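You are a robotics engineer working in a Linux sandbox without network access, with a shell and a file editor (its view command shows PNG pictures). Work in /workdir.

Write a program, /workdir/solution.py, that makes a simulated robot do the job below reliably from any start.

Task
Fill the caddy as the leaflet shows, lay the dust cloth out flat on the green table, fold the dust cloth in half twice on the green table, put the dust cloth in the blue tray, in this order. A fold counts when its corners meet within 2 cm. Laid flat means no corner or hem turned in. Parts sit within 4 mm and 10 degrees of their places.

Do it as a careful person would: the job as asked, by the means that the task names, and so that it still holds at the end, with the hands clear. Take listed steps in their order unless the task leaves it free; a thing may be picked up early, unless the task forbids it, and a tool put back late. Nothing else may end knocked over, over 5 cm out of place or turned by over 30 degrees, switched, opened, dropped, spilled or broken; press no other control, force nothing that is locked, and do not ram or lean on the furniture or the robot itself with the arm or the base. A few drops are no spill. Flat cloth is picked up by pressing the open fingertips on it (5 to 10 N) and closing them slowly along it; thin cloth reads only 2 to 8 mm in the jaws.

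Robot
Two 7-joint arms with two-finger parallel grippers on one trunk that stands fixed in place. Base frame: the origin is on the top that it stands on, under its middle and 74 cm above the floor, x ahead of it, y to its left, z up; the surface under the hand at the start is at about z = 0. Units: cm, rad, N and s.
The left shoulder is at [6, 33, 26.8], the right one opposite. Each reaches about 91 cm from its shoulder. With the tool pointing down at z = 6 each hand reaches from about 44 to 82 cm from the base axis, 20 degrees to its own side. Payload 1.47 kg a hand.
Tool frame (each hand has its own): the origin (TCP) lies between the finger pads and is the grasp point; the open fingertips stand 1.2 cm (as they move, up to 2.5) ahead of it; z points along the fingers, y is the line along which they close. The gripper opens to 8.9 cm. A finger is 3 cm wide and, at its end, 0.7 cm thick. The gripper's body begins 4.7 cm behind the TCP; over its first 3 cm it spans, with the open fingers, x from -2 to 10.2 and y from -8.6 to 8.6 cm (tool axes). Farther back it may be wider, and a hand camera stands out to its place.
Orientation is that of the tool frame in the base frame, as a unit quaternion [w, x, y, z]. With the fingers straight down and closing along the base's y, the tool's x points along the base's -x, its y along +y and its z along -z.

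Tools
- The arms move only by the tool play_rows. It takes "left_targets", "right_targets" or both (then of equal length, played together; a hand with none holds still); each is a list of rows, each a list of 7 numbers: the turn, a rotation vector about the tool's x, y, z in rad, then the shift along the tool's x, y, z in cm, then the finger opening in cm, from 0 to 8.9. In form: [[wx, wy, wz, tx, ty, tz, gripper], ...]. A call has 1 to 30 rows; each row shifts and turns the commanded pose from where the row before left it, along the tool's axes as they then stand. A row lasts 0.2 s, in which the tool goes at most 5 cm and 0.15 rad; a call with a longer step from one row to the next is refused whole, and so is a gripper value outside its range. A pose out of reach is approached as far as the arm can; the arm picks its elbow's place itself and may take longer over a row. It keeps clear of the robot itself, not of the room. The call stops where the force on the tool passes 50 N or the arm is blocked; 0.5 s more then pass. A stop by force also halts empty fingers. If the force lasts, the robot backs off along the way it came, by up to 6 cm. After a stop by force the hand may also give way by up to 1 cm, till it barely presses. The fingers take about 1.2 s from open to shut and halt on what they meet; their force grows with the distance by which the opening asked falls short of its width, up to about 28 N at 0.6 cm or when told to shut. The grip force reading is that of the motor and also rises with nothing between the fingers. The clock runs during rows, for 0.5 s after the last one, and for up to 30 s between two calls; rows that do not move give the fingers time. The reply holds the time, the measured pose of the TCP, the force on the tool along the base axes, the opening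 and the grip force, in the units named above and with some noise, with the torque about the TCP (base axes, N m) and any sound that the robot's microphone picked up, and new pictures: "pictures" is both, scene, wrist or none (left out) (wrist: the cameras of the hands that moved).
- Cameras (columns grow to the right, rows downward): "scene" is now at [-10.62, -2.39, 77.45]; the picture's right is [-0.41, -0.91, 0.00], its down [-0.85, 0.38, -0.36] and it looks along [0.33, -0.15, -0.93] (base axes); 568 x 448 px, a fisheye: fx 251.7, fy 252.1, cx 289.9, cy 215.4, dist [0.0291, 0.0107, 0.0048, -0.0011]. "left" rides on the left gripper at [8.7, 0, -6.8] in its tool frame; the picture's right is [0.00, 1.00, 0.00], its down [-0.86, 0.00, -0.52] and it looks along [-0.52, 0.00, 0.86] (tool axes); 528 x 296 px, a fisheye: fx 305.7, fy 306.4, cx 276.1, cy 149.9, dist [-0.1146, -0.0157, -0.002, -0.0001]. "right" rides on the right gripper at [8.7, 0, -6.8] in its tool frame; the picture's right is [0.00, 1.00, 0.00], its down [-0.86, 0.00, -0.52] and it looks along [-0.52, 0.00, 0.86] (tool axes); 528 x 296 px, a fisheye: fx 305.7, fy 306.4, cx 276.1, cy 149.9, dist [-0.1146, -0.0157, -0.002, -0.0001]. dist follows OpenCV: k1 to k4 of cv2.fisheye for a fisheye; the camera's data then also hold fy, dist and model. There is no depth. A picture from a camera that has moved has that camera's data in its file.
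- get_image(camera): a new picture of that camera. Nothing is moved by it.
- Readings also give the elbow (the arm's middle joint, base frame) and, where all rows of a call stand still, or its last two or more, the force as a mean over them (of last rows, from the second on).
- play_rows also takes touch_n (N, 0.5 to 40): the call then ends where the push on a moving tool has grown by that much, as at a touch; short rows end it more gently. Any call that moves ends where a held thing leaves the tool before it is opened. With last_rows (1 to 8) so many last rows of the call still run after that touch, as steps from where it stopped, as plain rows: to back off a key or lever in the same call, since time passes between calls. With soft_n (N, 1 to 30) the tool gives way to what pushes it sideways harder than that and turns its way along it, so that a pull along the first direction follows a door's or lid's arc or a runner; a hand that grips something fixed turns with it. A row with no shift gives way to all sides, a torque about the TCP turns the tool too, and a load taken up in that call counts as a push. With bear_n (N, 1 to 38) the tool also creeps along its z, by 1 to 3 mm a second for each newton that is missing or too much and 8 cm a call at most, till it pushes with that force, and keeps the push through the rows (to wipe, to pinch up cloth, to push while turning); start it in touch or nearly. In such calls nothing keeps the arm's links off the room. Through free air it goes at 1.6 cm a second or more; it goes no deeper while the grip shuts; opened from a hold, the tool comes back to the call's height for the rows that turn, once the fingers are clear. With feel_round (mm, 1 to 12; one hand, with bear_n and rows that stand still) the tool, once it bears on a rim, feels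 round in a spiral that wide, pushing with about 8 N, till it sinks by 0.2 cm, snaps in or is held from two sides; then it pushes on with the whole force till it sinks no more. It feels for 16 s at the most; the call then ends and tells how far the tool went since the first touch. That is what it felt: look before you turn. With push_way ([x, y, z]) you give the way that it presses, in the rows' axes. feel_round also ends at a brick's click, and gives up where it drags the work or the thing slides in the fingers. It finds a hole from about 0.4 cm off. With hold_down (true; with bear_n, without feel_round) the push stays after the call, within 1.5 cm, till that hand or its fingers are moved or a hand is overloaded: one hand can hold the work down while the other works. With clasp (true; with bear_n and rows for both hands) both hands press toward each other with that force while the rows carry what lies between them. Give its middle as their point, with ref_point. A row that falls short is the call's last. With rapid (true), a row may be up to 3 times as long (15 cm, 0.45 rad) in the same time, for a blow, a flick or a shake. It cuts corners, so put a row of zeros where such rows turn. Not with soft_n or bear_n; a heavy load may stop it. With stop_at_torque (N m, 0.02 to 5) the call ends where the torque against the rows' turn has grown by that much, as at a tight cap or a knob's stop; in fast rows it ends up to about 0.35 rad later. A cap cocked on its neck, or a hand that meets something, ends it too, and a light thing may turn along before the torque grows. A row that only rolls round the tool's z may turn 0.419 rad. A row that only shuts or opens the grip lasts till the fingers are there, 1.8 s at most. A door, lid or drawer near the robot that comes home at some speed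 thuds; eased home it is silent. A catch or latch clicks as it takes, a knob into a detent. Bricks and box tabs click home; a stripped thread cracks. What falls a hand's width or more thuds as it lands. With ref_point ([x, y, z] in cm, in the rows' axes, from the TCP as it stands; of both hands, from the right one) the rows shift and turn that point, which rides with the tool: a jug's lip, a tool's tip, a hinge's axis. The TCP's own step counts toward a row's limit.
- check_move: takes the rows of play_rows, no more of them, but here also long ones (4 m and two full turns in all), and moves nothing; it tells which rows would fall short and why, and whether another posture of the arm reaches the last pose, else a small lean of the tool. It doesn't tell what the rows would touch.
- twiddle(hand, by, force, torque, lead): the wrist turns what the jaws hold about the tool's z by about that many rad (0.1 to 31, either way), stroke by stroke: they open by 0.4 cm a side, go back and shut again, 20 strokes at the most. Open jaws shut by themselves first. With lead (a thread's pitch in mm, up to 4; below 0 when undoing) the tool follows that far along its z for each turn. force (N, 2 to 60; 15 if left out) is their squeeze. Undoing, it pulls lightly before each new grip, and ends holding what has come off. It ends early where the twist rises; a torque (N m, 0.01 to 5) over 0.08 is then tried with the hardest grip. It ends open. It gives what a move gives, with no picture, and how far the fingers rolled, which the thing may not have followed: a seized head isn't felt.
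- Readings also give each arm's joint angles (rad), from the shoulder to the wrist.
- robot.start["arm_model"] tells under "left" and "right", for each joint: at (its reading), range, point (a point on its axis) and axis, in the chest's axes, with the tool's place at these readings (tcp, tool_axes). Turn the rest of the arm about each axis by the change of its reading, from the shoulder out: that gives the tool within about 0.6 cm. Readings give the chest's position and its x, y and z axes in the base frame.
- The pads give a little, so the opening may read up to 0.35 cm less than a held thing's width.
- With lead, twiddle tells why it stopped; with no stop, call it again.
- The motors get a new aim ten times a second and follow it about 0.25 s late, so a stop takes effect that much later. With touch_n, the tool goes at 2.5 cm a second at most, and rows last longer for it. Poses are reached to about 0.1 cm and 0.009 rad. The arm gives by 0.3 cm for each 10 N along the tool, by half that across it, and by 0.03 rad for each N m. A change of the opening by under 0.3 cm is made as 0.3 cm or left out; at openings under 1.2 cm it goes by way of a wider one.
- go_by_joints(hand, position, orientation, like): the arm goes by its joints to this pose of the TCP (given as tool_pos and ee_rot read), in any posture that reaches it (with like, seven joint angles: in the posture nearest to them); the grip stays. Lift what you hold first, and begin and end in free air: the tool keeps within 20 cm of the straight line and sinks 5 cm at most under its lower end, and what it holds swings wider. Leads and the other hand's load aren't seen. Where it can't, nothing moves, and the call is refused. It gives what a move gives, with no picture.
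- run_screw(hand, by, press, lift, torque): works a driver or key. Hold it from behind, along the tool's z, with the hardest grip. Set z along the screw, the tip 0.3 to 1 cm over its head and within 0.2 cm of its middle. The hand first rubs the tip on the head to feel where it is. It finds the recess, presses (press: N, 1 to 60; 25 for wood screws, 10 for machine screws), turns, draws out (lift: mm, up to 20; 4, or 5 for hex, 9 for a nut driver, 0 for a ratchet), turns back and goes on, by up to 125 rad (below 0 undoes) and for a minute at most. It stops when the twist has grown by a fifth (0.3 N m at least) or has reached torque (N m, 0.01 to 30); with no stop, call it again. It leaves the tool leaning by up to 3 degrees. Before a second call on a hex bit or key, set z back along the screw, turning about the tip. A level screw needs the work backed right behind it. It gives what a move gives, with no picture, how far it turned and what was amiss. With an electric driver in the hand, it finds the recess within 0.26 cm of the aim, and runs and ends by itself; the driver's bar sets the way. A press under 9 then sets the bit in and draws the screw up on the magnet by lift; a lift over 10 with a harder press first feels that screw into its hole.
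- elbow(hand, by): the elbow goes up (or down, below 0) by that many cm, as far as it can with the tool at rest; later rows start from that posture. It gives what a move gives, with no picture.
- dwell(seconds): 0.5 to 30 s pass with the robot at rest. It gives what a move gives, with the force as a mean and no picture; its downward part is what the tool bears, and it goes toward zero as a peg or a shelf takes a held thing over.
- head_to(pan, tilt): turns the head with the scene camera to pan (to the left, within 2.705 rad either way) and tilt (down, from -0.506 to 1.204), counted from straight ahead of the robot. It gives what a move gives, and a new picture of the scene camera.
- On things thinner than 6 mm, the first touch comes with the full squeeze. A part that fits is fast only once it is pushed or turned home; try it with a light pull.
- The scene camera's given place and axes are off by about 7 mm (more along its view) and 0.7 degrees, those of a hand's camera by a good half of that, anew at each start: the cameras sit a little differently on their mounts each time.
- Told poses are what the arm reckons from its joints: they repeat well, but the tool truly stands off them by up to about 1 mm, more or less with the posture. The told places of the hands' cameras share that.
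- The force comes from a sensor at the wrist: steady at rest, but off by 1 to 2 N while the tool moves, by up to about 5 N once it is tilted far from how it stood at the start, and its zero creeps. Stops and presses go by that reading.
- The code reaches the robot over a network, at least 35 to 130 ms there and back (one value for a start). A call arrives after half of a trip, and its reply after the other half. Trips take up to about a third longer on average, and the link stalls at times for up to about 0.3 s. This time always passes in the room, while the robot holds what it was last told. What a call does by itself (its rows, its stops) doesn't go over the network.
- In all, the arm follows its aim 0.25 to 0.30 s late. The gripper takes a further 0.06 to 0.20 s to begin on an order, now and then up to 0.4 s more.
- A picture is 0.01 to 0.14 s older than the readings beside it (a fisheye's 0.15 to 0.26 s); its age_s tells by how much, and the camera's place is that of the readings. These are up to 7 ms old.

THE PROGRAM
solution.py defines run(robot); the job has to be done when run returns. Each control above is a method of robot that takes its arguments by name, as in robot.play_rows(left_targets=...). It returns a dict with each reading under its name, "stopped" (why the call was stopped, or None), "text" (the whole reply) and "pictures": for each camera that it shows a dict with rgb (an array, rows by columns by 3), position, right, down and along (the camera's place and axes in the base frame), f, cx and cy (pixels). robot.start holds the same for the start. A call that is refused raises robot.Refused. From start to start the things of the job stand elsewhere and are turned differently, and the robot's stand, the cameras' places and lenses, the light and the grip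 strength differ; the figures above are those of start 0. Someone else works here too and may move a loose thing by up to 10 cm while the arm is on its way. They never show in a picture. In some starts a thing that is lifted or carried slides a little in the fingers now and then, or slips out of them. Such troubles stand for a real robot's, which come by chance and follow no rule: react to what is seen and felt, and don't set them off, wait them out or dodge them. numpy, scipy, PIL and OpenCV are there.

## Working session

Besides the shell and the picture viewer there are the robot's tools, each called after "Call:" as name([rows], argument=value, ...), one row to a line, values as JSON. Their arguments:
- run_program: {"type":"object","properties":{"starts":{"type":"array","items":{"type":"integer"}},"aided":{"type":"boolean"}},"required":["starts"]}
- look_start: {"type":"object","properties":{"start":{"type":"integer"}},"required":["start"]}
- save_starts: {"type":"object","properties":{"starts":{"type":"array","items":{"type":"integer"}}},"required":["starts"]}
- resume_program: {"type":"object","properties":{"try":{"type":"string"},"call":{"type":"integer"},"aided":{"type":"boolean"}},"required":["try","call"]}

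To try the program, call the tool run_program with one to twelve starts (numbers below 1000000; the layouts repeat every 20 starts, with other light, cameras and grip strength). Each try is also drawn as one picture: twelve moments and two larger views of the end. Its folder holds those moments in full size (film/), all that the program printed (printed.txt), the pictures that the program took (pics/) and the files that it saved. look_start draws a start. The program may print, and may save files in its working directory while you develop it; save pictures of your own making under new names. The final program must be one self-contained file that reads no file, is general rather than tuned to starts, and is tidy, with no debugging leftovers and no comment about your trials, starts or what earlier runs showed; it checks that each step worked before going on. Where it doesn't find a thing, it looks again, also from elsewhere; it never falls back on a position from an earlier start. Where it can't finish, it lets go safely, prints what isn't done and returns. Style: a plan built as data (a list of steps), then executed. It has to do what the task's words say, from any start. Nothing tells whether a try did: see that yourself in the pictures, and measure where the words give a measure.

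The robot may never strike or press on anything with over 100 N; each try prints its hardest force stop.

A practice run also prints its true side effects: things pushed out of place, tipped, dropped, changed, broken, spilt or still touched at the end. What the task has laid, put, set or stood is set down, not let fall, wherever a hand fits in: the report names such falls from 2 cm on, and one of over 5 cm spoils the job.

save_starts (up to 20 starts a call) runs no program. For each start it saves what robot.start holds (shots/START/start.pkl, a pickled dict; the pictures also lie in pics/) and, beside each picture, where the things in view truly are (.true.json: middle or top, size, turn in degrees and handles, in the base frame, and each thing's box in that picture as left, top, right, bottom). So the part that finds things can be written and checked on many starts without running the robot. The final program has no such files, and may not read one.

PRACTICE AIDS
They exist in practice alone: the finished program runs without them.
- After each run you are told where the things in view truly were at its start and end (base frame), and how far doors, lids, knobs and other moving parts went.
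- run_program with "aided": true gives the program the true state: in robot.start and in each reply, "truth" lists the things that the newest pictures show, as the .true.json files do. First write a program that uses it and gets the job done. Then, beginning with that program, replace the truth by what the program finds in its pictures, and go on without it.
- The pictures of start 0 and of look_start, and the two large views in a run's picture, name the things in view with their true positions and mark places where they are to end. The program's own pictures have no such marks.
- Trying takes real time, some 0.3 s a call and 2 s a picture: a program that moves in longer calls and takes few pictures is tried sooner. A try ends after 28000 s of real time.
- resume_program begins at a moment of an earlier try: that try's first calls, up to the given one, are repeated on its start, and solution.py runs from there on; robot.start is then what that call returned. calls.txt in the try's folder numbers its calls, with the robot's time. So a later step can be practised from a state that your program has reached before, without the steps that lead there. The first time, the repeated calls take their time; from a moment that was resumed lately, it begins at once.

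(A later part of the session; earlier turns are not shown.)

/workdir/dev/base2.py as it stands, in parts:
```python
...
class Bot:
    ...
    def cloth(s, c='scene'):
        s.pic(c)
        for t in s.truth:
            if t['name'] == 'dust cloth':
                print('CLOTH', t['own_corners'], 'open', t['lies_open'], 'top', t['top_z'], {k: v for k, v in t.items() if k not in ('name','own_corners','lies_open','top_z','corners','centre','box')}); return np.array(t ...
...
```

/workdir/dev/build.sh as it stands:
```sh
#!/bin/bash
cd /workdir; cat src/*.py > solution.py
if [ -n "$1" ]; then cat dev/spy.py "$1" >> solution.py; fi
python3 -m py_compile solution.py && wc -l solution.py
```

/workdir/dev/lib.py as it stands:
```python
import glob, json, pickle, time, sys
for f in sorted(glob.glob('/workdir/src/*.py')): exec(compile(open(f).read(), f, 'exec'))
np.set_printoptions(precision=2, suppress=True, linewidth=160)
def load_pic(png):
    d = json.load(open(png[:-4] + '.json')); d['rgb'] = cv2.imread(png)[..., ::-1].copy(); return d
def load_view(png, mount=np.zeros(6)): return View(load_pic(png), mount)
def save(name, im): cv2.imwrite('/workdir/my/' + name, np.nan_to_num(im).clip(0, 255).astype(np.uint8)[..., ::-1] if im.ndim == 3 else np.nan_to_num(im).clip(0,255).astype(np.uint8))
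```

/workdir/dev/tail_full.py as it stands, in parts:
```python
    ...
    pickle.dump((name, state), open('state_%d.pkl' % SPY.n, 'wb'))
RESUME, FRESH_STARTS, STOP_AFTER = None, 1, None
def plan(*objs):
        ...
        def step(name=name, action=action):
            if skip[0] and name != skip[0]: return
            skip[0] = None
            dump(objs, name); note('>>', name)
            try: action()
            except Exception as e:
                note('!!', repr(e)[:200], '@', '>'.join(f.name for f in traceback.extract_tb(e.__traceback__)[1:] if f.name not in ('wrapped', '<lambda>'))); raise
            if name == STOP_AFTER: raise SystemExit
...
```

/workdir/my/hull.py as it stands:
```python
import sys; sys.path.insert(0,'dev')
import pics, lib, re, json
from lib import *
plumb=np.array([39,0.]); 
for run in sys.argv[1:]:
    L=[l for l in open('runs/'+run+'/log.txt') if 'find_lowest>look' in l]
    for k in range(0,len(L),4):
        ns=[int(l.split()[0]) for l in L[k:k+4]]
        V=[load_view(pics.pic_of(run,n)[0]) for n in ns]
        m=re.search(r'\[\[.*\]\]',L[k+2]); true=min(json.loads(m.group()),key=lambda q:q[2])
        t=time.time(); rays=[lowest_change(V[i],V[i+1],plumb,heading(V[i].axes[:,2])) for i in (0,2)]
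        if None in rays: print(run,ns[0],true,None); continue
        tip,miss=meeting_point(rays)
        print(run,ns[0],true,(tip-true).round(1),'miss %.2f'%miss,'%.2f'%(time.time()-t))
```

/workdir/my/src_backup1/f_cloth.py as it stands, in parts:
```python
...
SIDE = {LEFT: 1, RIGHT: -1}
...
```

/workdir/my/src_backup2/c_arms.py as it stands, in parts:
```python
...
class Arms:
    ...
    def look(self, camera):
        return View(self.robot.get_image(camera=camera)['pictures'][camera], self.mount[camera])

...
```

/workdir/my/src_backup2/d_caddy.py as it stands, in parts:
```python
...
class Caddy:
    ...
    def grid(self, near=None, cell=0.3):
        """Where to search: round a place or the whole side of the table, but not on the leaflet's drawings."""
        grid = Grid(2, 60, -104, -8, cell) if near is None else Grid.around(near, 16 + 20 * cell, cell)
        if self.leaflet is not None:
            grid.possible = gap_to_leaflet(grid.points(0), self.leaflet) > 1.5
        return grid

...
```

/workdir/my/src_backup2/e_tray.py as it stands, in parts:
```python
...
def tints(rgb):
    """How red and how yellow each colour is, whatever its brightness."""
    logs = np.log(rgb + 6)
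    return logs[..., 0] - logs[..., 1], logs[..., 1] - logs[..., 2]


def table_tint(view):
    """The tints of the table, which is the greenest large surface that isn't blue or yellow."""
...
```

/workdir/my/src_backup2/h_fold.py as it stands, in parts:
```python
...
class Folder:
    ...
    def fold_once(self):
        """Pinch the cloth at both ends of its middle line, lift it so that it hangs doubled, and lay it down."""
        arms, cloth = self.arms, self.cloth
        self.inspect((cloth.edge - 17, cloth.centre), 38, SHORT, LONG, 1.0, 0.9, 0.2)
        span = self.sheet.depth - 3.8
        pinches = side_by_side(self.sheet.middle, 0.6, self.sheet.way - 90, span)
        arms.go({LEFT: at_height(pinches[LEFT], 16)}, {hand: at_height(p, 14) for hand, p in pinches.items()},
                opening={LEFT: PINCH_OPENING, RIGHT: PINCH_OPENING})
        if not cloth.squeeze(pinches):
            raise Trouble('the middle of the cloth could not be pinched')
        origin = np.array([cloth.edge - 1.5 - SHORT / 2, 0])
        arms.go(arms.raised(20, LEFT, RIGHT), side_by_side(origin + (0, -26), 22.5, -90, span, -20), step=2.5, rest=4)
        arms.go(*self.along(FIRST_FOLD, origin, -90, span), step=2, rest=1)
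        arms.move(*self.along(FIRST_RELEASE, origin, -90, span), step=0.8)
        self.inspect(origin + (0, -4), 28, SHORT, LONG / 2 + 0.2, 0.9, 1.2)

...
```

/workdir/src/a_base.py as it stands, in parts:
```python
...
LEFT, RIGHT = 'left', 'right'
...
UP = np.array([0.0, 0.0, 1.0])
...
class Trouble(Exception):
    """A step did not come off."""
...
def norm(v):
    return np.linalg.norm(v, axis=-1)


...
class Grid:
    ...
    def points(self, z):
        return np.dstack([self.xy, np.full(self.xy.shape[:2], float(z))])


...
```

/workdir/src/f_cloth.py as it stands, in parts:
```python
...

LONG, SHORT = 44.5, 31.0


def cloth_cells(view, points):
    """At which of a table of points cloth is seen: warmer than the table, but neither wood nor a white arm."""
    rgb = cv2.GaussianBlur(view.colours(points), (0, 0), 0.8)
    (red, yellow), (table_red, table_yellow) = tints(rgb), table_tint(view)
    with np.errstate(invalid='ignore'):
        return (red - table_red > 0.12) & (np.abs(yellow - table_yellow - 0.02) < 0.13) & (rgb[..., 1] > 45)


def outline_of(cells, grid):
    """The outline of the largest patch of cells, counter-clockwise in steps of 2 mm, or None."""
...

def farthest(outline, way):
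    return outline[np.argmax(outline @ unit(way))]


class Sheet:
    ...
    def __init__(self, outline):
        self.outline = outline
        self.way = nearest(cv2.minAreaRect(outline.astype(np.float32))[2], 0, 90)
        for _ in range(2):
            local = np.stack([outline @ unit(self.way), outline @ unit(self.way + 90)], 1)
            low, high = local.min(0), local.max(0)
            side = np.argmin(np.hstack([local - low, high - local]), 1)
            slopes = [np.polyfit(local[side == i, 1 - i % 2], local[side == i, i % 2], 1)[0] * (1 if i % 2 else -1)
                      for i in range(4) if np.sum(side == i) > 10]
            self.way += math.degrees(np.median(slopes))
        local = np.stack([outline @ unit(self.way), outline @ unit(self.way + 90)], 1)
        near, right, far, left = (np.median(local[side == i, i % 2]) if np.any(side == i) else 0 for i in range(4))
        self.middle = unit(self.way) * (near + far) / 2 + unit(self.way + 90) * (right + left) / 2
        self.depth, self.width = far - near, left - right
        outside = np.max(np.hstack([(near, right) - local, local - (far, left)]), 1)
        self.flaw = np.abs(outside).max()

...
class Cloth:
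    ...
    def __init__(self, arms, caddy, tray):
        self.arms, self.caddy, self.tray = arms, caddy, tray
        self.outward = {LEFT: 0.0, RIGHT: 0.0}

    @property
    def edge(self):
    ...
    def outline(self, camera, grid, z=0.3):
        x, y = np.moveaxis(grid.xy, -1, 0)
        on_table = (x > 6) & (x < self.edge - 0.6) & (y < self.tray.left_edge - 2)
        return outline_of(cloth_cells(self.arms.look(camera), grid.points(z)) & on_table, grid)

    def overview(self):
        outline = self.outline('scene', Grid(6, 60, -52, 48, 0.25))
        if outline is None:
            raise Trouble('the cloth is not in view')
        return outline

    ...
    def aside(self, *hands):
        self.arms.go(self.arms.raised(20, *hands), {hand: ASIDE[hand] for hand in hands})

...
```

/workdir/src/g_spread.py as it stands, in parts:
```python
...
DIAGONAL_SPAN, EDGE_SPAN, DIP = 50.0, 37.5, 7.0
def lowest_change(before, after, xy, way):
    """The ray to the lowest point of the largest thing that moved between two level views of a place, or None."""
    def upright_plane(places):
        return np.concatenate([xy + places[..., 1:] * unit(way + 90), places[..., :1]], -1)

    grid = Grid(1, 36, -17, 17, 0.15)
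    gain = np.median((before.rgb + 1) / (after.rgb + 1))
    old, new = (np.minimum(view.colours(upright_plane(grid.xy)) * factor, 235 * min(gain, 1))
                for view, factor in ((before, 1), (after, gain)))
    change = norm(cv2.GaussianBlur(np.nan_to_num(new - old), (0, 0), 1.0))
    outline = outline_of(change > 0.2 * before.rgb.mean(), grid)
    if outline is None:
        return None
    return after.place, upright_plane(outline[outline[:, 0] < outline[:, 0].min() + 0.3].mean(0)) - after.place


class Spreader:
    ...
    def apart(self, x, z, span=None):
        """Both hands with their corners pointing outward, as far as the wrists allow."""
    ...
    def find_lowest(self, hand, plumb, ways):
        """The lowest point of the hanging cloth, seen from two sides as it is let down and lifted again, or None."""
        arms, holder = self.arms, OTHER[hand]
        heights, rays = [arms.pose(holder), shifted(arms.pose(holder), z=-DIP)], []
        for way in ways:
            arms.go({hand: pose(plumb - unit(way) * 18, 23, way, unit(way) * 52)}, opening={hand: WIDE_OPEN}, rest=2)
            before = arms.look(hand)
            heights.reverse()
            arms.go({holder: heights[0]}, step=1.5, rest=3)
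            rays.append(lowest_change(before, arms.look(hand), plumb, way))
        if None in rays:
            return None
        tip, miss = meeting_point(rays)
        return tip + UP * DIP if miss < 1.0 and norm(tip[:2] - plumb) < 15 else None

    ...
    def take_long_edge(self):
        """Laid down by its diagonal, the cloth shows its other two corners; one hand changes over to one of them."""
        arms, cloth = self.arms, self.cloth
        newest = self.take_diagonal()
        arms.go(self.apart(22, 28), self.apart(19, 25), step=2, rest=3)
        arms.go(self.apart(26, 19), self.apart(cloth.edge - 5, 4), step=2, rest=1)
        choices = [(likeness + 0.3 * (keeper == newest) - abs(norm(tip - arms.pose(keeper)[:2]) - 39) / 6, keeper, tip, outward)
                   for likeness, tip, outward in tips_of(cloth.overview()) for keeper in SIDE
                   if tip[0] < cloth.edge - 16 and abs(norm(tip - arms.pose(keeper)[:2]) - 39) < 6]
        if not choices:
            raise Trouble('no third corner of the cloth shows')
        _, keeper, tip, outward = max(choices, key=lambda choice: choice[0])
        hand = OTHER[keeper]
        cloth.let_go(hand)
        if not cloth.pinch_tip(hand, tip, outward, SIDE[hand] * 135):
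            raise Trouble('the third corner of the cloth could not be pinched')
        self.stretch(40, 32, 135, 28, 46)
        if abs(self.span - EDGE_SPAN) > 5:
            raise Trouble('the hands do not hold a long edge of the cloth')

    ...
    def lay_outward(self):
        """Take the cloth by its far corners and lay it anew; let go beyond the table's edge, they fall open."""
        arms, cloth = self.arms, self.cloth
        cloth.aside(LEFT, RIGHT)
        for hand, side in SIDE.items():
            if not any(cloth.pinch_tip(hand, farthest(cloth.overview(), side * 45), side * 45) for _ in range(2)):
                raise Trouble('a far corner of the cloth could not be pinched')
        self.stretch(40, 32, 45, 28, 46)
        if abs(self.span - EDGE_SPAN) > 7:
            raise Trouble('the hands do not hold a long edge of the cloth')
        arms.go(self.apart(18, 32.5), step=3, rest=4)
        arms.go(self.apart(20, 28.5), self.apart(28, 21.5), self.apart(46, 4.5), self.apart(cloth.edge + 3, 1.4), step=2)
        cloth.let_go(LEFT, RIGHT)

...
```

View /workdir/my/a.png

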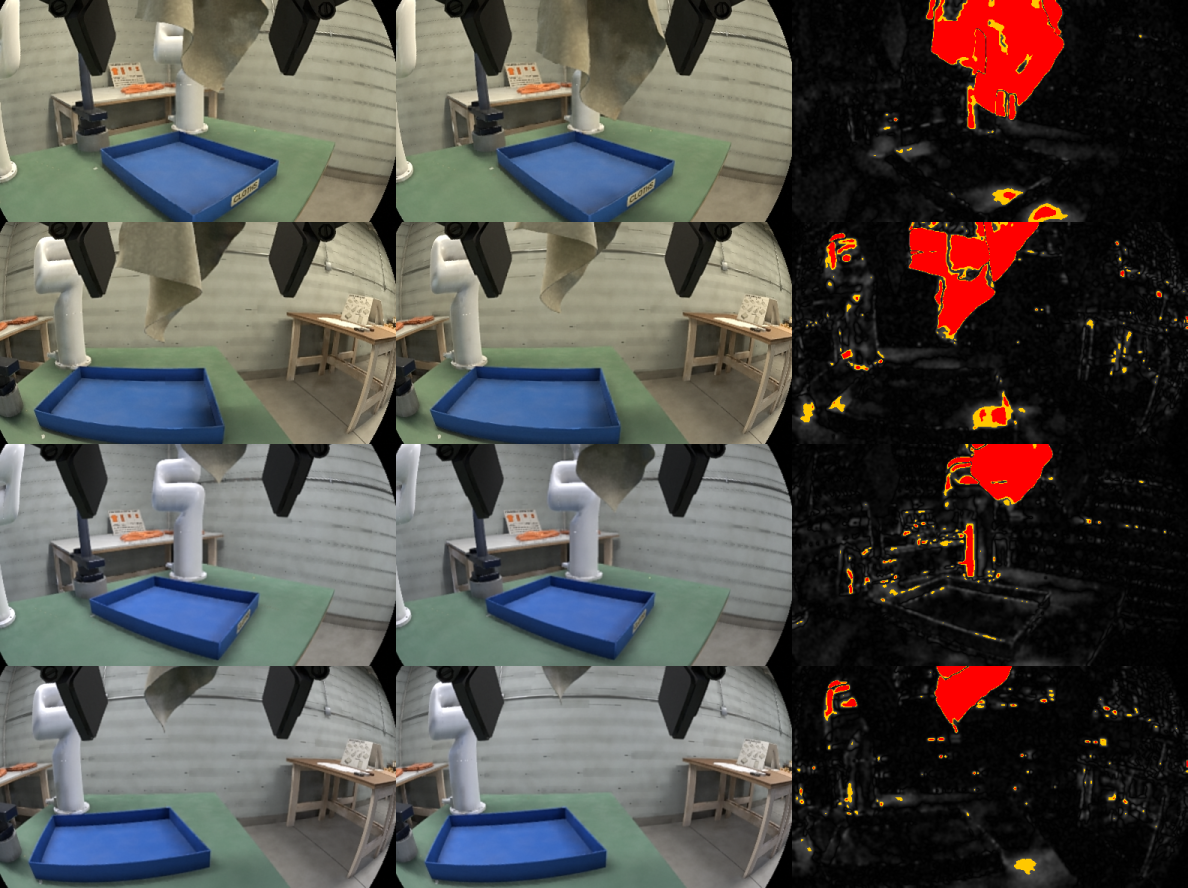

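```bash
cd /workdir; python3 - <<'E'
s=open('src/g_spread.py').read()
s=s.replace("""    outline = outline_of(change > 0.2 * before.rgb.mean(), grid)
""","""    changed = (change > 0.16 * before.rgb.mean()).astype(np.uint8)
    changed = cv2.morphologyEx(cv2.morphologyEx(changed, cv2.MORPH_CLOSE, np.ones((3, 3))), cv2.MORPH_OPEN, np.ones((3, 9)))
    outline = outline_of(changed, grid)
""")
s=s.replace("return tip + UP * DIP if miss","return tip + UP * (DIP - 0.7) if miss")
s=s.replace("[:2]) - 39) / 6","[:2]) - 40) / 6").replace("[:2]) - 39) < 6]","[:2]) - 40) < 6]")
s=s.replace("if abs(self.span - EDGE_SPAN) > 5:","if abs(self.span - EDGE_SPAN - 1.5) > 5:")
s=s.replace("""        cloth.aside(LEFT, RIGHT)
        for hand, side in SIDE.items():
""","""        cloth.aside(LEFT, RIGHT)
        outline = cloth.overview()
        if area(outline) < 0.72 * LONG * SHORT or abs(norm(farthest(outline, 45) - farthest(outline, -45)) - LONG) > 4:
            raise Trouble('the cloth has not come open')
        for hand, side in SIDE.items():
""")
s=s.replace("if abs(self.span - EDGE_SPAN) > 7:","if abs(self.span - EDGE_SPAN) > 4:")
s=s.replace("self.apart(cloth.edge + 3, 1.4)","self.apart(cloth.edge + 2.5, 1.4)")
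open('src/g_spread.py','w').write(s)
s=open('src/f_cloth.py').read()
s=s.replace("""def cloth_cells(view, points):""","""def cloth_cells(view, points, table):""")
s=s.replace("tints(rgb), table_tint(view)","tints(rgb), table")
s=s.replace("""        return outline_of(cloth_cells(self.arms.look(camera), grid.points(z)) & on_table, grid)
""","""        view = self.arms.look(camera)
        if camera not in self.table_tints:
            self.table_tints[camera] = table_tint(view)
        return outline_of(cloth_cells(view, grid.points(z), self.table_tints[camera]) & on_table, grid)
""")
s=s.replace("""        self.outward = {LEFT: 0.0, RIGHT: 0.0}
""","""        self.outward = {LEFT: 0.0, RIGHT: 0.0}
        self.table_tints = {}
""")
s=s.replace("self.depth, self.width = far - near, left - right","self.depth, self.width = far - near - HALO, left - right - HALO")
s=s.replace("LONG, SHORT = 44.5, 31.0","LONG, SHORT = 44.5, 31.0\nHALO = 0.7  # by so much the cloth looks larger than it is")
s=s.replace("def farthest(","def area(outline):\n    return cv2.contourArea(outline.astype(np.float32))\n\n\ndef farthest(")
open('src/f_cloth.py','w').write(s)
s=open('src/h_fold.py').read()
s=s.replace("self.sheet.depth - 3.8","self.sheet.depth - 3.6")
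open('src/h_fold.py','w').write(s)
s=open('dev/tail_full.py').read()
s=s.replace("RESUME, FRESH_STARTS, STOP_AFTER = None, 1, None","RESUME, FRESH_STARTS, STOP_AFTER, NO_CADDY = None, 1, None, False")
s=s.replace("            skip[0] = None\n","            skip[0] = None\n            if NO_CADDY and 'in the caddy' in name: return\n")
open('dev/tail_full.py','w').write(s)
E
python3 my/hull.py 050_start{3,0,2,7,18,9}; (cat dev/tail_full.py; echo "NO_CADDY = True") > my/tail.py; dev/build.sh my/tail.py
```

```text
050_start3 16 [44.9, -0.2, 15.8] [1.6 1.7 2.1] miss 1.21 0.03
050_start3 28 [44.8, -0.1, 15.7] [1.1 0.7 1. ] miss 0.68 0.03
050_start3 40 [44.8, -0.1, 15.7] [1.  0.7 0.5] miss 0.32 0.03
050_start0 16 [45.1, 5.4, 14.0] [-0.5 -0.9  0.5] miss 0.22 0.03
050_start0 28 [45.8, 5.4, 14.0] [-0.8 -0.5  0.6] miss 0.15 0.03
050_start0 40 [45.7, 5.4, 14.0] [-0.5 -0.5  0.5] miss 0.09 0.03
050_start2 16 [43.7, 5.3, 13.6] [ 0.4 -0.3  0.4] miss 0.00 0.03
050_start2 28 [44.4, 4.7, 13.6] [ 0.5 -0.4  0.4] miss 0.00 0.03
050_start2 40 [44.4, 5.0, 13.6] [ 0.4 -1.   0.2] miss 0.04 0.03
050_start7 16 [38.2, -0.6, 21.6] [-0.6  1.3  0.9] miss 1.07 0.03
050_start7 28 [38.1, -0.6, 21.6] [-0.4  0.9  1.4] miss 1.10 0.03
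050_start7 48 [35.6, 9.4, 12.1] [-0.7 -0.3  1.7] miss 0.55 0.03
050_start18 16 [43.5, 4.8, 13.9] [ 0.4 -0.1  0.3] miss 0.07 0.03
050_start18 28 [44.9, 4.6, 13.8] [ 0.6 -0.9  0. ] miss 0.07 0.03
050_start18 49 [40.8, 2.1, 9.9] [-0.7  0.1  0.5] miss 0.27 0.03
050_start9 16 [44.3, -8.1, 27.5] [0.8 1.9 0. ] miss 0.14 0.04
050_start9 28 [44.1, -8.1, 27.5] [ 2.2  4.  -0.2] miss 0.28 0.03
050_start9 40 [44.1, -8.2, 27.5] [ 1.4  3.6 -0.2] miss 0.08 0.03
050_start9 61 [36.3, 10.2, 21.5] [-0.7 -0.6  1.9] miss 0.07 0.03
1667 solution.py
```

```bash
cd /workdir; sed -i 's/if miss < 1.0 and/if miss < 1.4 and/; s/np.ones((3, 9)))/np.ones((3, 7)))/' src/g_spread.py; python3 my/hull.py 050_start{3,7,9}; dev/build.sh my/tail.py
```

```text
050_start3 16 [44.9, -0.2, 15.8] [1.4 1.3 1.7] miss 1.00 0.03
050_start3 28 [44.8, -0.1, 15.7] [1.  0.6 0.7] miss 0.41 0.03
050_start3 40 [44.8, -0.1, 15.7] [0.8 0.5 0.3] miss 0.27 0.03
050_start7 16 [38.2, -0.6, 21.6] [-0.7  0.6  0.5] miss 0.64 0.03
050_start7 28 [38.1, -0.6, 21.6] [-0.4  0.9  1. ] miss 0.87 0.03
050_start7 48 [35.6, 9.4, 12.1] [-0.3 -1.4  1.4] miss 0.44 0.03
050_start9 16 [44.3, -8.1, 27.5] [ 0.7  2.2 -0.1] miss 0.20 0.03
050_start9 28 [44.1, -8.1, 27.5] [ 2.2  3.9 -0.2] miss 0.28 0.03
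050_start9 40 [44.1, -8.2, 27.5] [ 1.4  3.6 -0.2] miss 0.08 0.03
050_start9 61 [36.3, 10.2, 21.5] [-0.7 -0.5  1.9] miss 0.03 0.03
1667 solution.py
```

Call:
run_program(starts=[3,0,7,18,6,9], aided=true)

```text
start 3: the program ran to its end; ended at 274 s after 131 calls; force stops 0; side effects: none; picture: runs/051_start3/film.png
truly, at the start (base frame, cm): touch-up caddy middle [24.1, -62.4, 2.7], turned 83.0 degrees; green paint sample middle [42.5, -78.0, 3.0], turned 52.0 degrees; blue paint sample middle [43.0, -42.0, 3.0], turned -106.0 degrees; yellow paint sample middle [36.9, -57.7, 3.0], turned -135.0 degrees; small tape roll middle [47.8, -59.2, 1.2], turned -169.0 degrees; round sash brush middle [46.0, -53.0, 6.9], turned 90.0 degrees; dust cloth middle [29.3, -24.2, 2.4], its own corners [[40.2, -14.4, 0.5], [27.5, -13.0, 0.1], [23.5, -18.0, 0.1], [27.0, -32.5, 0.5]], 22% lying open; green table top [24.0, -20.0, 0.0], turned 90.0 degrees; blue tray top [23.3, 9.7, 0.4], turned 94.0 degrees; leaflet middle [5.2, -69.0, 13.3], turned 90.0 degrees; blue tray middle [23.3, 9.7, 1.8], turned 94.0 degrees
truly, at the end (base frame, cm): touch-up caddy middle [24.1, -62.4, 2.7], turned 83.0 degrees; green paint sample middle [42.5, -78.0, 3.0], turned 52.0 degrees; blue paint sample middle [43.0, -42.0, 3.0], turned -106.0 degrees; yellow paint sample middle [36.9, -57.7, 3.0], turned -135.0 degrees; small tape roll middle [47.8, -59.2, 1.2], turned -169.0 degrees; round sash brush middle [46.0, -53.0, 6.9], turned 90.0 degrees; dust cloth middle [29.9, 5.0, 1.0], its own corners [[38.4, 3.1, 0.1], [26.1, -14.4, 3.5], [22.9, 18.1, 0.1], [46.9, 21.8, 3.3]], 40% lying open; green table top [24.0, -20.0, 0.0], turned 90.0 degrees; blue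 tray top [32.8, 41.6, 0.4], turned 90.0 degrees; blue tray middle [32.8, 41.6, 1.8], turned 90.0 degrees; leaflet middle [4.3, -69.2, 14.0], turned 91.0 degrees
2 troubles; Not done: make room for the cloth; lay the cloth flat; fold the cloth in half; fold the cloth in hal

start 0: the program ran to its end; ended at 686 s after 313 calls; force stops 0; side effects: none; picture: runs/051_start0/film.png
truly, at the start (base frame, cm): touch-up caddy middle [26.6, -72.2, 2.7], turned 82.0 degrees; green paint sample middle [40.1, -74.8, 3.0], turned 171.0 degrees; blue paint sample middle [47.4, -73.0, 3.0], turned 150.0 degrees; yellow paint sample middle [26.9, -48.6, 3.0], turned 2.0 degrees; small tape roll middle [51.1, -54.1, 1.2], turned -79.0 degrees; round sash brush middle [46.0, -63.0, 6.9], turned 90.0 degrees; dust cloth middle [33.0, -25.5, 2.4], its own corners [[36.5, -13.3, 0.4], [27.0, -15.6, 1.7], [22.8, -23.0, 0.1], [36.8, -32.9, 0.1]], 22% lying open; green table top [24.0, -30.0, 0.0], turned 90.0 degrees; blue tray top [26.5, 8.8, 0.4], turned 116.0 degrees; leaflet middle [7.3, -74.4, 13.3], turned 89.0 degrees; blue tray middle [26.5, 8.8, 1.8], turned 116.0 degrees
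truly, at the end (base frame, cm): touch-up caddy middle [26.6, -72.2, 2.7], turned 82.0 degrees; green paint sample middle [40.1, -74.8, 3.0], turned 171.0 degrees; blue paint sample middle [47.4, -73.0, 3.0], turned 150.0 degrees; yellow paint sample middle [26.9, -48.6, 3.0], turned 2.0 degrees; small tape roll middle [51.1, -54.1, 1.2], turned -79.0 degrees; round sash brush middle [46.0, -63.0, 6.9], turned 90.0 degrees; dust cloth middle [25.5, 9.2, 0.8], its own corners [[12.7, 11.0, 0.7], [12.9, 11.4, 0.7], [13.1, 10.7, 0.9], [12.4, 10.6, 0.5]], 27% lying open; green table top [24.0, -30.0, 0.0], turned 90.0 degrees; blue tray top [26.4, 9.0, 0.4], turned 116.0 degrees; leaflet middle [7.3, -74.4, 13.3], turned 89.0 degrees; blue tray middle [26.4, 9.0, 1.8], turned 116.0 degrees
1 troubles; The job is done.

start 7: the program ran to its end; ended at 680 s after 309 calls; force stops 0; side effects: kit cloth is still touched; picture: runs/051_start7/film.png
truly, at the start (base frame, cm): touch-up caddy middle [23.6, -55.1, 2.7], turned -85.0 degrees; green paint sample middle [45.5, -75.7, 3.0], turned -117.0 degrees; blue paint sample middle [49.7, -67.2, 3.0], turned -161.0 degrees; yellow paint sample middle [21.6, -72.1, 3.0], turned -140.0 degrees; small tape roll middle [37.4, -50.9, 1.2], turned -93.0 degrees; round sash brush middle [46.0, -53.0, 6.9], turned 90.0 degrees; dust cloth middle [31.4, -26.9, 1.9], its own corners [[36.5, -14.3, 0.4], [27.3, -16.1, 2.0], [23.9, -26.4, 2.2], [31.9, -34.7, 0.1]], 28% lying open; green table top [24.0, -20.0, 0.0], turned 90.0 degrees; blue tray top [28.4, 8.6, 0.4], turned 87.0 degrees; leaflet middle [5.1, -69.0, 13.3], turned 90.0 degrees; blue tray middle [28.4, 8.6, 1.8], turned 87.0 degrees
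truly, at the end (base frame, cm): green paint sample middle [45.5, -75.7, 3.0], turned -117.0 degrees; blue paint sample middle [49.7, -67.2, 3.0], turned -161.0 degrees; small tape roll middle [37.4, -50.9, 1.2], turned -93.0 degrees; round sash brush middle [46.0, -53.0, 6.9], turned 90.0 degrees; dust cloth middle [44.1, -0.6, 1.3], its own corners [[27.1, 11.3, 0.3], [47.6, 23.7, 0.8], [30.5, -9.8, 0.1], [48.9, -26.8, 6.0]], 55% lying open; green table top [24.0, -20.0, 0.0], turned 90.0 degrees; blue tray top [32.8, 42.2, 0.4], turned 90.0 degrees; blue tray middle [32.8, 42.2, 1.8], turned 90.0 degrees
2 troubles; Not done: lay the cloth flat; fold the cloth in half; fold the cloth in half again; put the cloth in

start 18: the program ran to its end; ended at 271 s after 129 calls; force stops 0; side effects: kit leaflet is still touched; picture: runs/051_start18/film.png
truly, at the start (base frame, cm): touch-up caddy middle [23.8, -58.8, 2.7], turned 97.0 degrees; green paint sample middle [35.4, -37.7, 3.0], turned 155.0 degrees; blue paint sample middle [39.3, -62.2, 3.0], turned 19.0 degrees; yellow paint sample middle [45.5, -38.9, 3.0], turned 166.0 degrees; small tape roll middle [36.5, -76.4, 1.2], turned -17.0 degrees; round sash brush middle [46.0, -53.0, 6.9], turned 90.0 degrees; dust cloth middle [33.4, -23.7, 2.6], its own corners [[44.9, -15.6, 1.3], [32.5, -13.4, 0.1], [28.5, -18.8, 0.1], [31.4, -31.4, 1.9]], 22% lying open; green table top [24.0, -20.0, 0.0], turned 90.0 degrees; blue tray top [27.3, 7.3, 0.4], turned 79.0 degrees; leaflet middle [5.1, -69.0, 13.3], turned 90.0 degrees; blue tray middle [27.3, 7.3, 1.8], turned 79.0 degrees
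truly, at the end (base frame, cm): touch-up caddy middle [23.8, -58.8, 2.7], turned 97.0 degrees; green paint sample middle [35.4, -37.7, 3.0], turned 155.0 degrees; blue paint sample middle [39.3, -62.2, 3.0], turned 19.0 degrees; yellow paint sample middle [45.5, -38.9, 3.0], turned 166.0 degrees; small tape roll middle [36.5, -76.4, 1.2], turned -17.0 degrees; round sash brush middle [46.0, -53.0, 6.9], turned 90.0 degrees; dust cloth middle [30.1, 5.5, 0.9], its own corners [[36.6, 4.6, 0.1], [25.2, -19.0, 0.1], [24.9, 20.2, 0.1], [47.9, 22.1, 3.4]], 40% lying open; green table top [24.0, -20.0, 0.0], turned 90.0 degrees; blue tray top [32.8, 41.9, 0.4], turned 90.0 degrees; blue tray middle [32.8, 41.9, 1.8], turned 90.0 degrees; leaflet middle [5.2, -69.2, 13.3], turned 90.0 degrees
2 troubles; Not done: make room for the cloth; lay the cloth flat; fold the cloth in half; fold the cloth in hal

start 6: the program ran to its end; ended at 240 s after 145 calls; force stops 0; side effects: kit cloth is still touched; picture: runs/051_start6/film.png
truly, at the start (base frame, cm): touch-up caddy middle [21.1, -56.6, 2.7], turned 92.0 degrees; green paint sample middle [29.3, -76.5, 3.0], turned -38.0 degrees; blue paint sample middle [34.4, -64.3, 3.0], turned -23.0 degrees; yellow paint sample middle [38.5, -75.0, 3.0], turned 95.0 degrees; small tape roll middle [34.3, -44.5, 1.2], turned -70.0 degrees; round sash brush middle [41.0, -58.0, 6.9], turned 90.0 degrees; dust cloth middle [29.9, -31.1, 2.2], its own corners [[35.0, -19.1, 0.1], [25.2, -20.7, 0.1], [21.4, -27.0, 0.1], [31.0, -39.5, 0.1]], 24% lying open; green table top [19.0, -25.0, 0.0], turned 90.0 degrees; blue tray top [26.4, 14.3, 0.4], turned 95.0 degrees; leaflet middle [1.3, -72.0, 13.3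], turned 93.0 degrees; blue tray middle [26.4, 14.3, 1.8], turned 95.0 degrees
truly, at the end (base frame, cm): touch-up caddy middle [21.1, -56.6, 2.7], turned 92.0 degrees; green paint sample middle [29.3, -76.5, 3.0], turned -38.0 degrees; blue paint sample middle [34.4, -64.3, 3.0], turned -23.0 degrees; yellow paint sample middle [38.5, -75.0, 3.0], turned 95.0 degrees; small tape roll middle [34.3, -44.5, 1.2], turned -70.0 degrees; round sash brush middle [41.0, -58.0, 6.9], turned 90.0 degrees; dust cloth middle [35.1, -2.5, 51.9], its own corners [[28.8, 5.8, 47.6], [33.4, -1.2, 64.3], [38.9, -3.8, 47.2], [30.6, -3.6, 33.7]], 13% lying open; green table top [19.0, -25.0, 0.0], turned 90.0 degrees; blue tray top [33.0, 36.6, 0.4], turned 90.0 degrees; blue tray middle [33.0, 36.6, 1.8], turned 90.0 degrees
2 troubles; Not done: lay the cloth flat; fold the cloth in half; fold the cloth in half again; put the cloth in

start 9: the program ran to its end; ended at 494 s after 229 calls; force stops 0; side effects: none; picture: runs/051_start9/film.png
truly, at the start (base frame, cm): touch-up caddy middle [24.0, -63.8, 2.7], turned 96.0 degrees; green paint sample middle [42.6, -38.0, 3.0], turned 178.0 degrees; blue paint sample middle [48.7, -63.2, 3.0], turned 91.0 degrees; yellow paint sample middle [50.3, -42.5, 3.0], turned 164.0 degrees; small tape roll middle [41.6, -66.5, 1.2], turned 4.0 degrees; round sash brush middle [46.0, -53.0, 6.9], turned 90.0 degrees; dust cloth middle [31.2, -20.7, 2.1], its own corners [[34.4, -8.9, 1.5], [25.4, -12.1, 0.1], [24.5, -16.8, 0.1], [34.1, -30.1, 1.3]], 23% lying open; green table top [24.0, -20.0, 0.0], turned 90.0 degrees; blue tray top [25.1, 10.3, 0.4], turned 105.0 degrees; blue tray middle [25.1,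 10.3, 1.8], turned 105.0 degrees; leaflet middle [5.4, -69.1, 13.3], turned 91.0 degrees
truly, at the end (base frame, cm): touch-up caddy middle [24.0, -63.8, 2.7], turned 96.0 degrees; green paint sample middle [42.6, -38.0, 3.0], turned 178.0 degrees; yellow paint sample middle [50.3, -42.5, 3.0], turned 164.0 degrees; small tape roll middle [41.6, -66.5, 1.2], turned 4.0 degrees; round sash brush middle [46.0, -53.0, 6.9], turned 90.0 degrees; dust cloth middle [35.2, 0.8, 0.2], its own corners [[51.2, 23.0, 0.1], [22.0, 22.1, 0.1], [19.3, -20.4, 2.4], [48.7, -22.4, 0.4]], 97% lying open; green table top [24.0, -20.0, 0.0], turned 90.0 degrees; blue tray top [32.9, 41.8, 0.4], turned 90.0 degrees; blue tray middle [32.9, 41.8, 1.8], turned 90.0 degrees; leaflet middle [5.4, -69.0, 13.3], turned 91.0 degrees
2 troubles; Not done: lay the cloth flat; fold the cloth in half; fold the cloth in half again; put the cloth in
```

```bash
cd /workdir; for s in 0 3 18 6 7 9; do echo == $s; tail -n +6 runs/051_start$s/res.txt; done 2>&1 | cut -c1-230
```

```text
== 0
n52 t89 >> lay the cloth flat
n61 t104 pinch_tip right True w 0.33
n71 t120 find_lowest [44.   1.2 18.7] true [[44.9, 1.7, 18.9], [44.3, -9.3, 27.0]]
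n75 t129 catch_lowest left w 0.2
n90 t160 find_lowest [34.  -4.1 17.3] true [[34.3, -3.6, 17.7], [42.4, 9.1, 29.0]]
n94 t173 catch_lowest right w 0.2
n98 t189 stretch 52.1 w [0.2, 0.2]
n108 t208 pinch_tip left True w 0.13
n110 t215 stretch 39.9 w [0.13, 0.2]
n111 t217 !! Trouble('stopped in row 4 (left hand): the held thing left the tool; the commanded pose is now the measured one') @ lay_flat>lay_inward>go
n111 t217 >> make room for the cloth
n129 t247 >> lay the cloth flat
n138 t266 pinch_tip right True w 0.4
n148 t284 find_lowest None true [[45.3, -10.5, 20.3], [39.1, -4.3, 28.6]]
n157 t297 find_lowest [42.8 -9.7 18.6] true [[43.0, -9.8, 18.3], [36.5, -2.8, 26.7]]
n161 t307 catch_lowest left w 0.2
n176 t338 find_lowest [31.3 -2.9 17.3] true [[31.6, -2.7, 16.5], [40.9, -1.4, 27.9]]
n180 t347 catch_lowest right w 0.2
n184 t363 stretch 52.3 w [0.2, 0.2]
n194 t387 pinch_tip right True w 0.23
n196 t395 stretch 39.8 w [0.2, 0.23]
n208 t422 pinch_tip left True w 0.23
n214 t432 pinch_tip right True w 0.23
n216 t439 stretch 38.2 w [0.23, 0.23]
n232 t476 measures True mid [37.1 -5.2] way 0.0 30.9 x 44.5 flaw 0.6 true sides [31.1, 31.2, 44.5, 44.3, 54.1, 54.3] open 1.0 top 0.8
n232 t476 >> fold the cloth in half
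n235 t478 measures True mid [36.8 -4.9] way -0.3 30.8 x 44.7 flaw 0.7 true sides [31.1, 31.2, 44.5, 44.3, 54.1, 54.3] open 1.0 top 0.8
n245 t515 measures True mid [37.  -4.7] way -0.1 30.7 x 22.1 flaw 0.5 true sides [31.0, 31.3, 0.3, 0.3, 31.2, 31.1] open 0.52 top 0.8
n245 t515 >> fold the cloth in half again
n254 t542 grip_at_edge [0.26, 0.26]
n257 t546 near_end [32.5  0. ] 1.7
n262 t563 measures True mid [39.4  0. ] way 2.2 15.1 x 22.0 flaw 0.5 true sides [0.6, 0.8, 0.8, 0.3, 0.5, 0.7] open 0.26 top 2.0
n262 t563 >> put the cloth in the tray
n285 t621 grip_at_edge [0.56, 0.63]
n291 t645 measures True mid [32.5 27.1] way 0.6 21.5 x 14.7 flaw 0.4 true sides [0.5, 0.8, 0.6, 0.4, 0.5, 0.9] open 0.26 top 2.5
n291 t645 >> slide the tray back to its place
n312 t682 >> take the hands clear
== 3
n53 t99 >> lay the cloth flat
n62 t115 pinch_tip right True w 0.44
n72 t132 find_lowest [45.4  3.5 20. ] true [[45.1, 3.0, 19.4], [41.5, -4.6, 26.4]]
n76 t141 catch_lowest left w 0.2
n92 t175 find_lowest [32.8  1.1 17.9] true [[33.4, 1.4, 16.7], [44.5, 3.1, 28.3]]
n96 t185 catch_lowest right w 0.2
n100 t201 stretch 52.2 w [0.2, 0.2]
n117 t243 pinch_tip left True w 0.28
n119 t250 stretch 37.8 w [0.28, 0.2]
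n124 t266 !! Trouble('stopped in row 9 (right hand): the arm was blocked (upper arm on something outside); the commanded pose is now the measured one') @ lay_flat>lay_outward>aside>go
n124 t266 >> make room for the cloth
n131 t274 !! Trouble('stopped in row 4 (right hand): the arm was blocked (upper arm on something outside); the commanded pose is now the measured one') @ make_room>set_down>aside>go
== 18
n51 t98 >> lay the cloth flat
n60 t112 pinch_tip right True w 0.23
n70 t130 find_lowest [44.2  4.3 18.3] true [[43.8, 4.2, 18.8], [41.3, -6.8, 26.6]]
n74 t143 catch_lowest left w 0.23
n90 t176 find_lowest [34.7 -0.8 15.4] true [[35.0, -0.6, 15.6], [45.2, 5.5, 25.4]]
n94 t186 catch_lowest right w 0.23
n98 t202 stretch 52.2 w [0.21, 0.23]
n115 t239 pinch_tip left True w 0.23
n117 t247 stretch 39.8 w [0.23, 0.23]
n122 t262 !! Trouble('stopped in row 10 (right hand): the arm was blocked (upper arm on something outside); the commanded pose is now the measured one') @ lay_flat>lay_outward>aside>go
n122 t262 >> make room for the cloth
n129 t271 !! Trouble('stopped in row 5 (right hand): the arm was blocked (upper arm on something outside); the commanded pose is now the measured one') @ make_room>set_down>aside>go
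== 6
n50 t85 >> lay the cloth flat
n66 t120 pinch_tip right True w 0.72
n67 t121 !! Trouble('stopped in row 3 (right hand): the held thing left the tool; the commanded pose is now the measured one') @ lay_flat>take_long_edge>take_diagonal>catch_lowest>go
n67 t121 >> make room for the cloth
n83 t141 >> lay the cloth flat
n92 t156 pinch_tip right True w 0.36
n102 t172 find_lowest [34.4 -0.1 31.9] true [[31.0, -4.0, 33.8], [29.6, 5.0, 47.1]]
n115 t192 find_lowest [31.9  2.4 29.8] true [[28.8, -2.0, 32.3], [36.7, -4.3, 45.5]]
n128 t212 find_lowest [35.5  1.4 32.2] true [[32.7, -4.5, 35.6], [33.5, 0.5, 46.3]]
n141 t232 find_lowest [33.9 -0.3 31.9] true [[30.8, -3.7, 33.7], [39.0, -3.9, 47.3]]
n145 t240 !! Trouble('the hanging corner of the cloth could not be caught') @ lay_flat>take_long_edge>take_diagonal>catch_lowest
== 7
n51 t97 >> lay the cloth flat
n60 t114 pinch_tip right True w 0.24
n70 t131 find_lowest [45.1  6.9 22.2] true [[45.5, 8.0, 23.1], [35.3, -5.0, 28.8]]
n74 t144 catch_lowest left w 0.19
n90 t178 find_lowest None true [[34.3, 4.2, 16.7], [48.8, 3.2, 27.6]]
n99 t192 find_lowest None true [[32.7, 3.7, 15.7], [45.3, 1.0, 26.1]]
n108 t207 find_lowest [34.   2.  17.6] true [[35.0, 2.3, 18.1], [46.5, 1.8, 28.5]]
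n112 t217 catch_lowest right w 0.19
n116 t234 stretch 52.1 w [0.19, 0.19]
n126 t255 pinch_tip right True w 0.19
n128 t263 stretch 42.7 w [0.24, 0.19]
n140 t295 pinch_tip left True w 0.24
n146 t310 pinch_tip right True w 0.29
n148 t317 stretch 39.4 w [0.24, 0.29]
n164 t357 measures False mid [37.  -0.1] way -0.6 30.9 x 44.8 flaw 1.6 true sides [31.4, 31.0, 44.5, 45.1, 54.8, 54.5] open 1.0 top 1.1
n172 t372 pinch_tip left True w 0.24
n178 t383 pinch_tip right True w 0.24
n180 t391 stretch 39.1 w [0.24, 0.24]
n196 t430 measures False mid [36.9 -0.2] way -0.4 31.0 x 44.9 flaw 1.4 true sides [31.3, 31.0, 44.6, 45.2, 54.8, 54.5] open 1.0 top 1.1
n204 t450 pinch_tip left True w 0.24
n210 t462 pinch_tip right True w 0.24
n212 t469 stretch 39.2 w [0.24, 0.24]
n228 t510 measures False mid [36.8 -0.2] way -0.4 31.0 x 44.8 flaw 1.8 true sides [31.5, 31.4, 44.6, 45.2, 55.2, 54.5] open 1.0 top 1.1
n228 t510 !! Trouble('the cloth does not lie flat') @ lay_flat
n228 t510 >> make room for the cloth
n244 t531 >> lay the cloth flat
n253 t549 pinch_tip right True w 0.24
n263 t567 find_lowest [40.8  0.6 20.3] true [[40.8, 1.5, 19.3], [46.0, -1.4, 29.5]]
n267 t577 catch_lowest left w 0.19
n282 t609 find_lowest [37.8  1.2 17.4] true [[38.2, 1.2, 17.8], [39.9, 7.1, 28.9]]
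n286 t619 catch_lowest right w 0.17
n290 t635 stretch 52.2 w [0.19, 0.17]
n309 t680 pinch_tip left False w 5.59
n309 t680 !! Trouble('the third corner of the cloth could not be pinched') @ lay_flat>take_long_edge
== 9
n51 t93 >> lay the cloth flat
n60 t109 pinch_tip right True w 0.2
n70 t125 find_lowest None true [[44.4, 4.5, 15.3], [37.2, -5.5, 23.4]]
n79 t138 find_lowest [43.3  5.1 14.6] true [[42.6, 5.9, 15.3], [35.5, -3.5, 22.9]]
n83 t152 catch_lowest left w 0.2
n98 t184 find_lowest None true [[38.6, 10.5, 18.0], [38.3, -1.3, 26.8]]
n107 t197 find_lowest [31.6  9.  16.4] true [[33.9, 9.5, 16.8], [39.6, -1.3, 25.6]]
n111 t207 catch_lowest right w 0.2
n114 t222 stretch 52.3 w [0.2, 0.2]
n124 t246 pinch_tip right True w 0.2
n126 t254 !! Trouble('the cloth slipped out of the fingers') @ lay_flat>take_long_edge>stretch
n126 t254 >> make room for the cloth
n144 t287 >> lay the cloth flat
n153 t305 pinch_tip right True w 0.41
n163 t322 find_lowest [37.9 -4.7 25.6] true [[38.4, -5.3, 26.3], [35.6, 6.2, 27.1]]
n167 t335 catch_lowest left w 0.41
n182 t367 find_lowest [37.5 -2.4 23.4] true [[40.1, -5.2, 24.0], [37.1, 7.4, 25.8]]
n186 t377 catch_lowest right w 0.2
n189 t390 stretch 43.5 w [0.24, 0.2]
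n204 t416 find_lowest [44.2  1.5 18.2] true [[44.0, 2.0, 18.3], [30.0, -1.3, 27.1]]
n208 t429 catch_lowest left w 0.2
n212 t445 stretch 52.1 w [0.2, 0.2]
n222 t470 pinch_tip left True w 0.27
n224 t478 stretch 40.8 w [0.27, 0.2]
n229 t494 !! Trouble('stopped in row 10 (right hand): the arm was blocked (upper arm on something outside); the commanded pose is now the measured one') @ lay_flat>lay_outward>aside>go
```

```bash
cd /workdir; sed -n '100,131p' runs/051_start3/log.txt | cut -c1-260 | sed 's/lay_flat>//; s/take_long_edge/tle/'; python3 dev/pics.py 0.75 4 051s3:103,107,113 051s18:103,107,113 051s0:101,105,187,191 051s7:119,123,293,297,305 051s9:117
```

```text
100 tle>take_diagonal>stretch t202 l[34.0,26.1,30.6,270.1,0.2,0.0] F[-0.3,-2.2,0.0] w0.2 e[-8,22,50] r[33.9,-26.1,30.6,90.0,0.2,0.3] F[0.0,1.8,0.0] w0.2 e[-8,-19,49] 
101 tle t205 l[19.7,25.2,27.6,270.2,-14.5,8.3] F[-0.9,-0.7,-0.6] w0.2 e[-15,21,44] r[19.7,-25.2,27.5,90.1,-14.4,-8.2] F[0.0,0.6,-0.4] w0.2 e[-15,-19,43] 
102 tle t210 l[48.9,25.5,6.4,269.9,-0.4,-0.1] F[-0.6,-1.3,-0.1] w0.2 e[17,39,54] r[49.0,-25.7,6.6,89.9,-0.2,-0.5] F[-0.2,0.7,-0.2] w0.2 e[14,-21,53] 
103 tle>overview>outline>look PIC scene [[30.6,-9.9,0.1],[49.2,-28.4,8.8],[31.1,6.8,0.1],[48.9,27.8,7.1]] 0.46 10.0
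104 tle>let_go>fingers t211 l[48.9,25.5,6.5,269.9,-0.4,-0.1] F[-0.6,-0.6,0.1] w5.6 e[17,39,54] 
105 tle>let_go t212 l[48.9,25.6,14.0,270.0,-0.2,-0.0] F[-0.5,-0.5,0.0] w5.6 e[12,33,56] 
106 tle>pinch_tip t215 l[36.0,7.3,13.0,269.8,-0.2,0.0] F[-0.4,-0.3,-0.1] w5.6 e[0,22,54] 
107 tle>pinch_tip>outline>look PIC left [[30.1,-10.6,0.1],[49.2,-28.5,8.7],[31.4,6.4,0.1],[48.1,23.6,0.2]] 0.5 10.0
108 tle>pinch_tip>squeeze t216 l[35.3,6.0,5.0,264.3,-0.2,0.1] F[-0.5,-0.1,-0.1] w5.6 e[5,19,53] 
109 tle>pinch_tip>squeeze t217 l[35.2,5.9,3.2,263.8,0.5,-0.0] F[-0.4,-0.2,0.1] w5.6 e[5,18,53] 
110 tle>pinch_tip>squeeze t227 l[35.3,5.9,2.6,263.9,0.3,-0.3] F[-1.2,-0.3,6.0] w0.0 e[5,18,52] 
111 tle>pinch_tip>let_go>fingers t229 l[35.3,5.8,2.6,264.0,0.5,-0.2] F[-0.3,-0.3,1.1] w5.64 e[5,18,52] 
112 tle>pinch_tip>let_go t230 l[35.2,5.9,13.7,264.0,0.4,-0.1] F[-0.5,-0.3,-0.3] w5.64 e[0,23,54] 
113 tle>pinch_tip t232 l[35.2,6.0,13.0,264.0,0.2,-0.2] F[-0.5,-0.4,0.2] w5.64 e[1,23,54] 
114 tle>pinch_tip>outline>look PIC left [[29.0,-11.8,0.1],[49.2,-28.5,8.7],[30.9,6.7,0.1],[47.1,22.8,0.2]] 0.5 10.0
115 tle>pinch_tip>squeeze t233 l[34.4,5.6,5.0,250.6,-0.3,0.5] F[-0.4,-0.3,0.4] w5.64 e[6,21,54] 
116 tle>pinch_tip>squeeze t234 l[34.4,5.5,3.2,250.0,0.3,-0.2] F[-0.6,-0.6,0.2] w5.64 e[6,19,53] 
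117 tle>pinch_tip>squeeze t243 l[34.5,5.3,2.6,250.2,-0.0,-0.6] F[-1.1,0.1,6.5] w0.28 e[6,19,53] 
118 tle>stretch t247 l[39.8,13.9,34.4,225.3,-0.1,0.2] F[-0.5,-0.3,-0.4] w0.24 e[-1,27,55] r[39.9,-13.9,34.5,59.2,0.2,-0.3] F[0.3,-0.2,-0.1] w0.2 e[-2,-17,51] 
119 tle>stretch t250 l[40.0,18.8,34.6,224.9,-0.1,0.2] F[-0.4,-2.4,0.0] w0.28 e[-2,27,55] r[39.9,-18.9,34.5,51.7,0.0,-0.1] F[0.3,2.0,-0.6] w0.2 e[-2,-17,51]  the force on the tool changed by as much 
120 lay_inward t254 l[60.1,18.4,11.6,224.9,0.4,0.2] F[-0.1,-0.9,-0.2] w0.28 e[24,35,50] r[60.0,-18.5,11.6,44.9,0.0,-0.1] F[0.5,0.5,-0.5] w0.2 e[19,-14,46] 
121 lay_inward t260 l[24.0,18.4,3.3,225.0,-0.2,0.3] F[-0.3,-0.4,0.1] w0.24 e[-3,31,55] r[24.1,-18.2,3.2,69.0,-0.3,0.2] F[0.7,0.1,0.8] w0.2 e[6,-41,56] 
122 lay_inward>let_go>fingers t262 l[24.0,18.4,3.3,225.0,-0.3,0.2] F[-0.4,-0.3,0.1] w5.56 e[-3,31,55] r[24.1,-18.2,3.2,68.9,-0.4,-0.3] F[0.2,-0.2,0.1] w5.64 e[6,-41,56] 
123 lay_inward>let_go t264 l[24.0,18.5,14.0,225.0,-0.1,0.1] F[-0.6,-0.4,0.1] w5.56 e[-14,35,49] r[24.1,-18.2,14.0,69.0,-0.4,0.2] F[0.0,0.1,0.0] w5.64 e[0,-51,49] 
124 lay_outward>aside t267 l[27.0,30.1,25.0,209.8,-0.4,0.1] F[-0.5,-0.2,0.1] w5.56 e[-15,34,48] r[27.5,-32.7,27.0,111.8,-0.4,-0.3] F[0.0,-0.2,-0.1] w5.64 e[-2,-59,38]  the arm was blocked (upper arm on somethi
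125 make_room>set_down>fingers t268 l[27.0,30.1,25.0,209.8,-0.4,0.0] F[-0.5,-0.2,0.1] w5.56 e[-15,34,48] r[27.5,-32.7,27.0,111.8,-0.4,-0.3] F[0.1,-0.2,-0.2] w5.64 e[-2,-59,38] 
126 make_room>set_down>let_go>fingers t269 l[27.0,30.1,25.0,209.8,-0.4,0.0] F[-0.5,-0.2,0.1] w5.56 e[-15,34,48] 
127 make_room>set_down>let_go t270 l[27.0,30.1,25.0,209.8,-0.4,0.0] F[-0.5,-0.2,0.1] w5.56 e[-15,34,48] 
128 make_room>set_down>aside t271 l[30.0,42.0,30.1,195.6,0.1,0.2] F[-0.4,-0.4,0.2] w5.56 e[-12,35,50] 
129 make_room>set_down>let_go>fingers t272 r[27.5,-32.7,27.0,111.8,-0.4,-0.3] F[0.1,-0.2,-0.2] w5.64 e[-2,-59,38] 
130 make_room>set_down>let_go t273 r[27.5,-32.7,27.0,111.8,-0.4,-0.3] F[0.1,-0.2,-0.2] w5.64 e[-2,-59,38] 
131 make_room>set_down>aside t274 r[27.9,-35.3,27.9,120.2,-0.5,-1.1] F[-1.1,3.7,-0.3] w5.64 e[-2,-60,37]  the arm was blocked (upper arm on somethi
```

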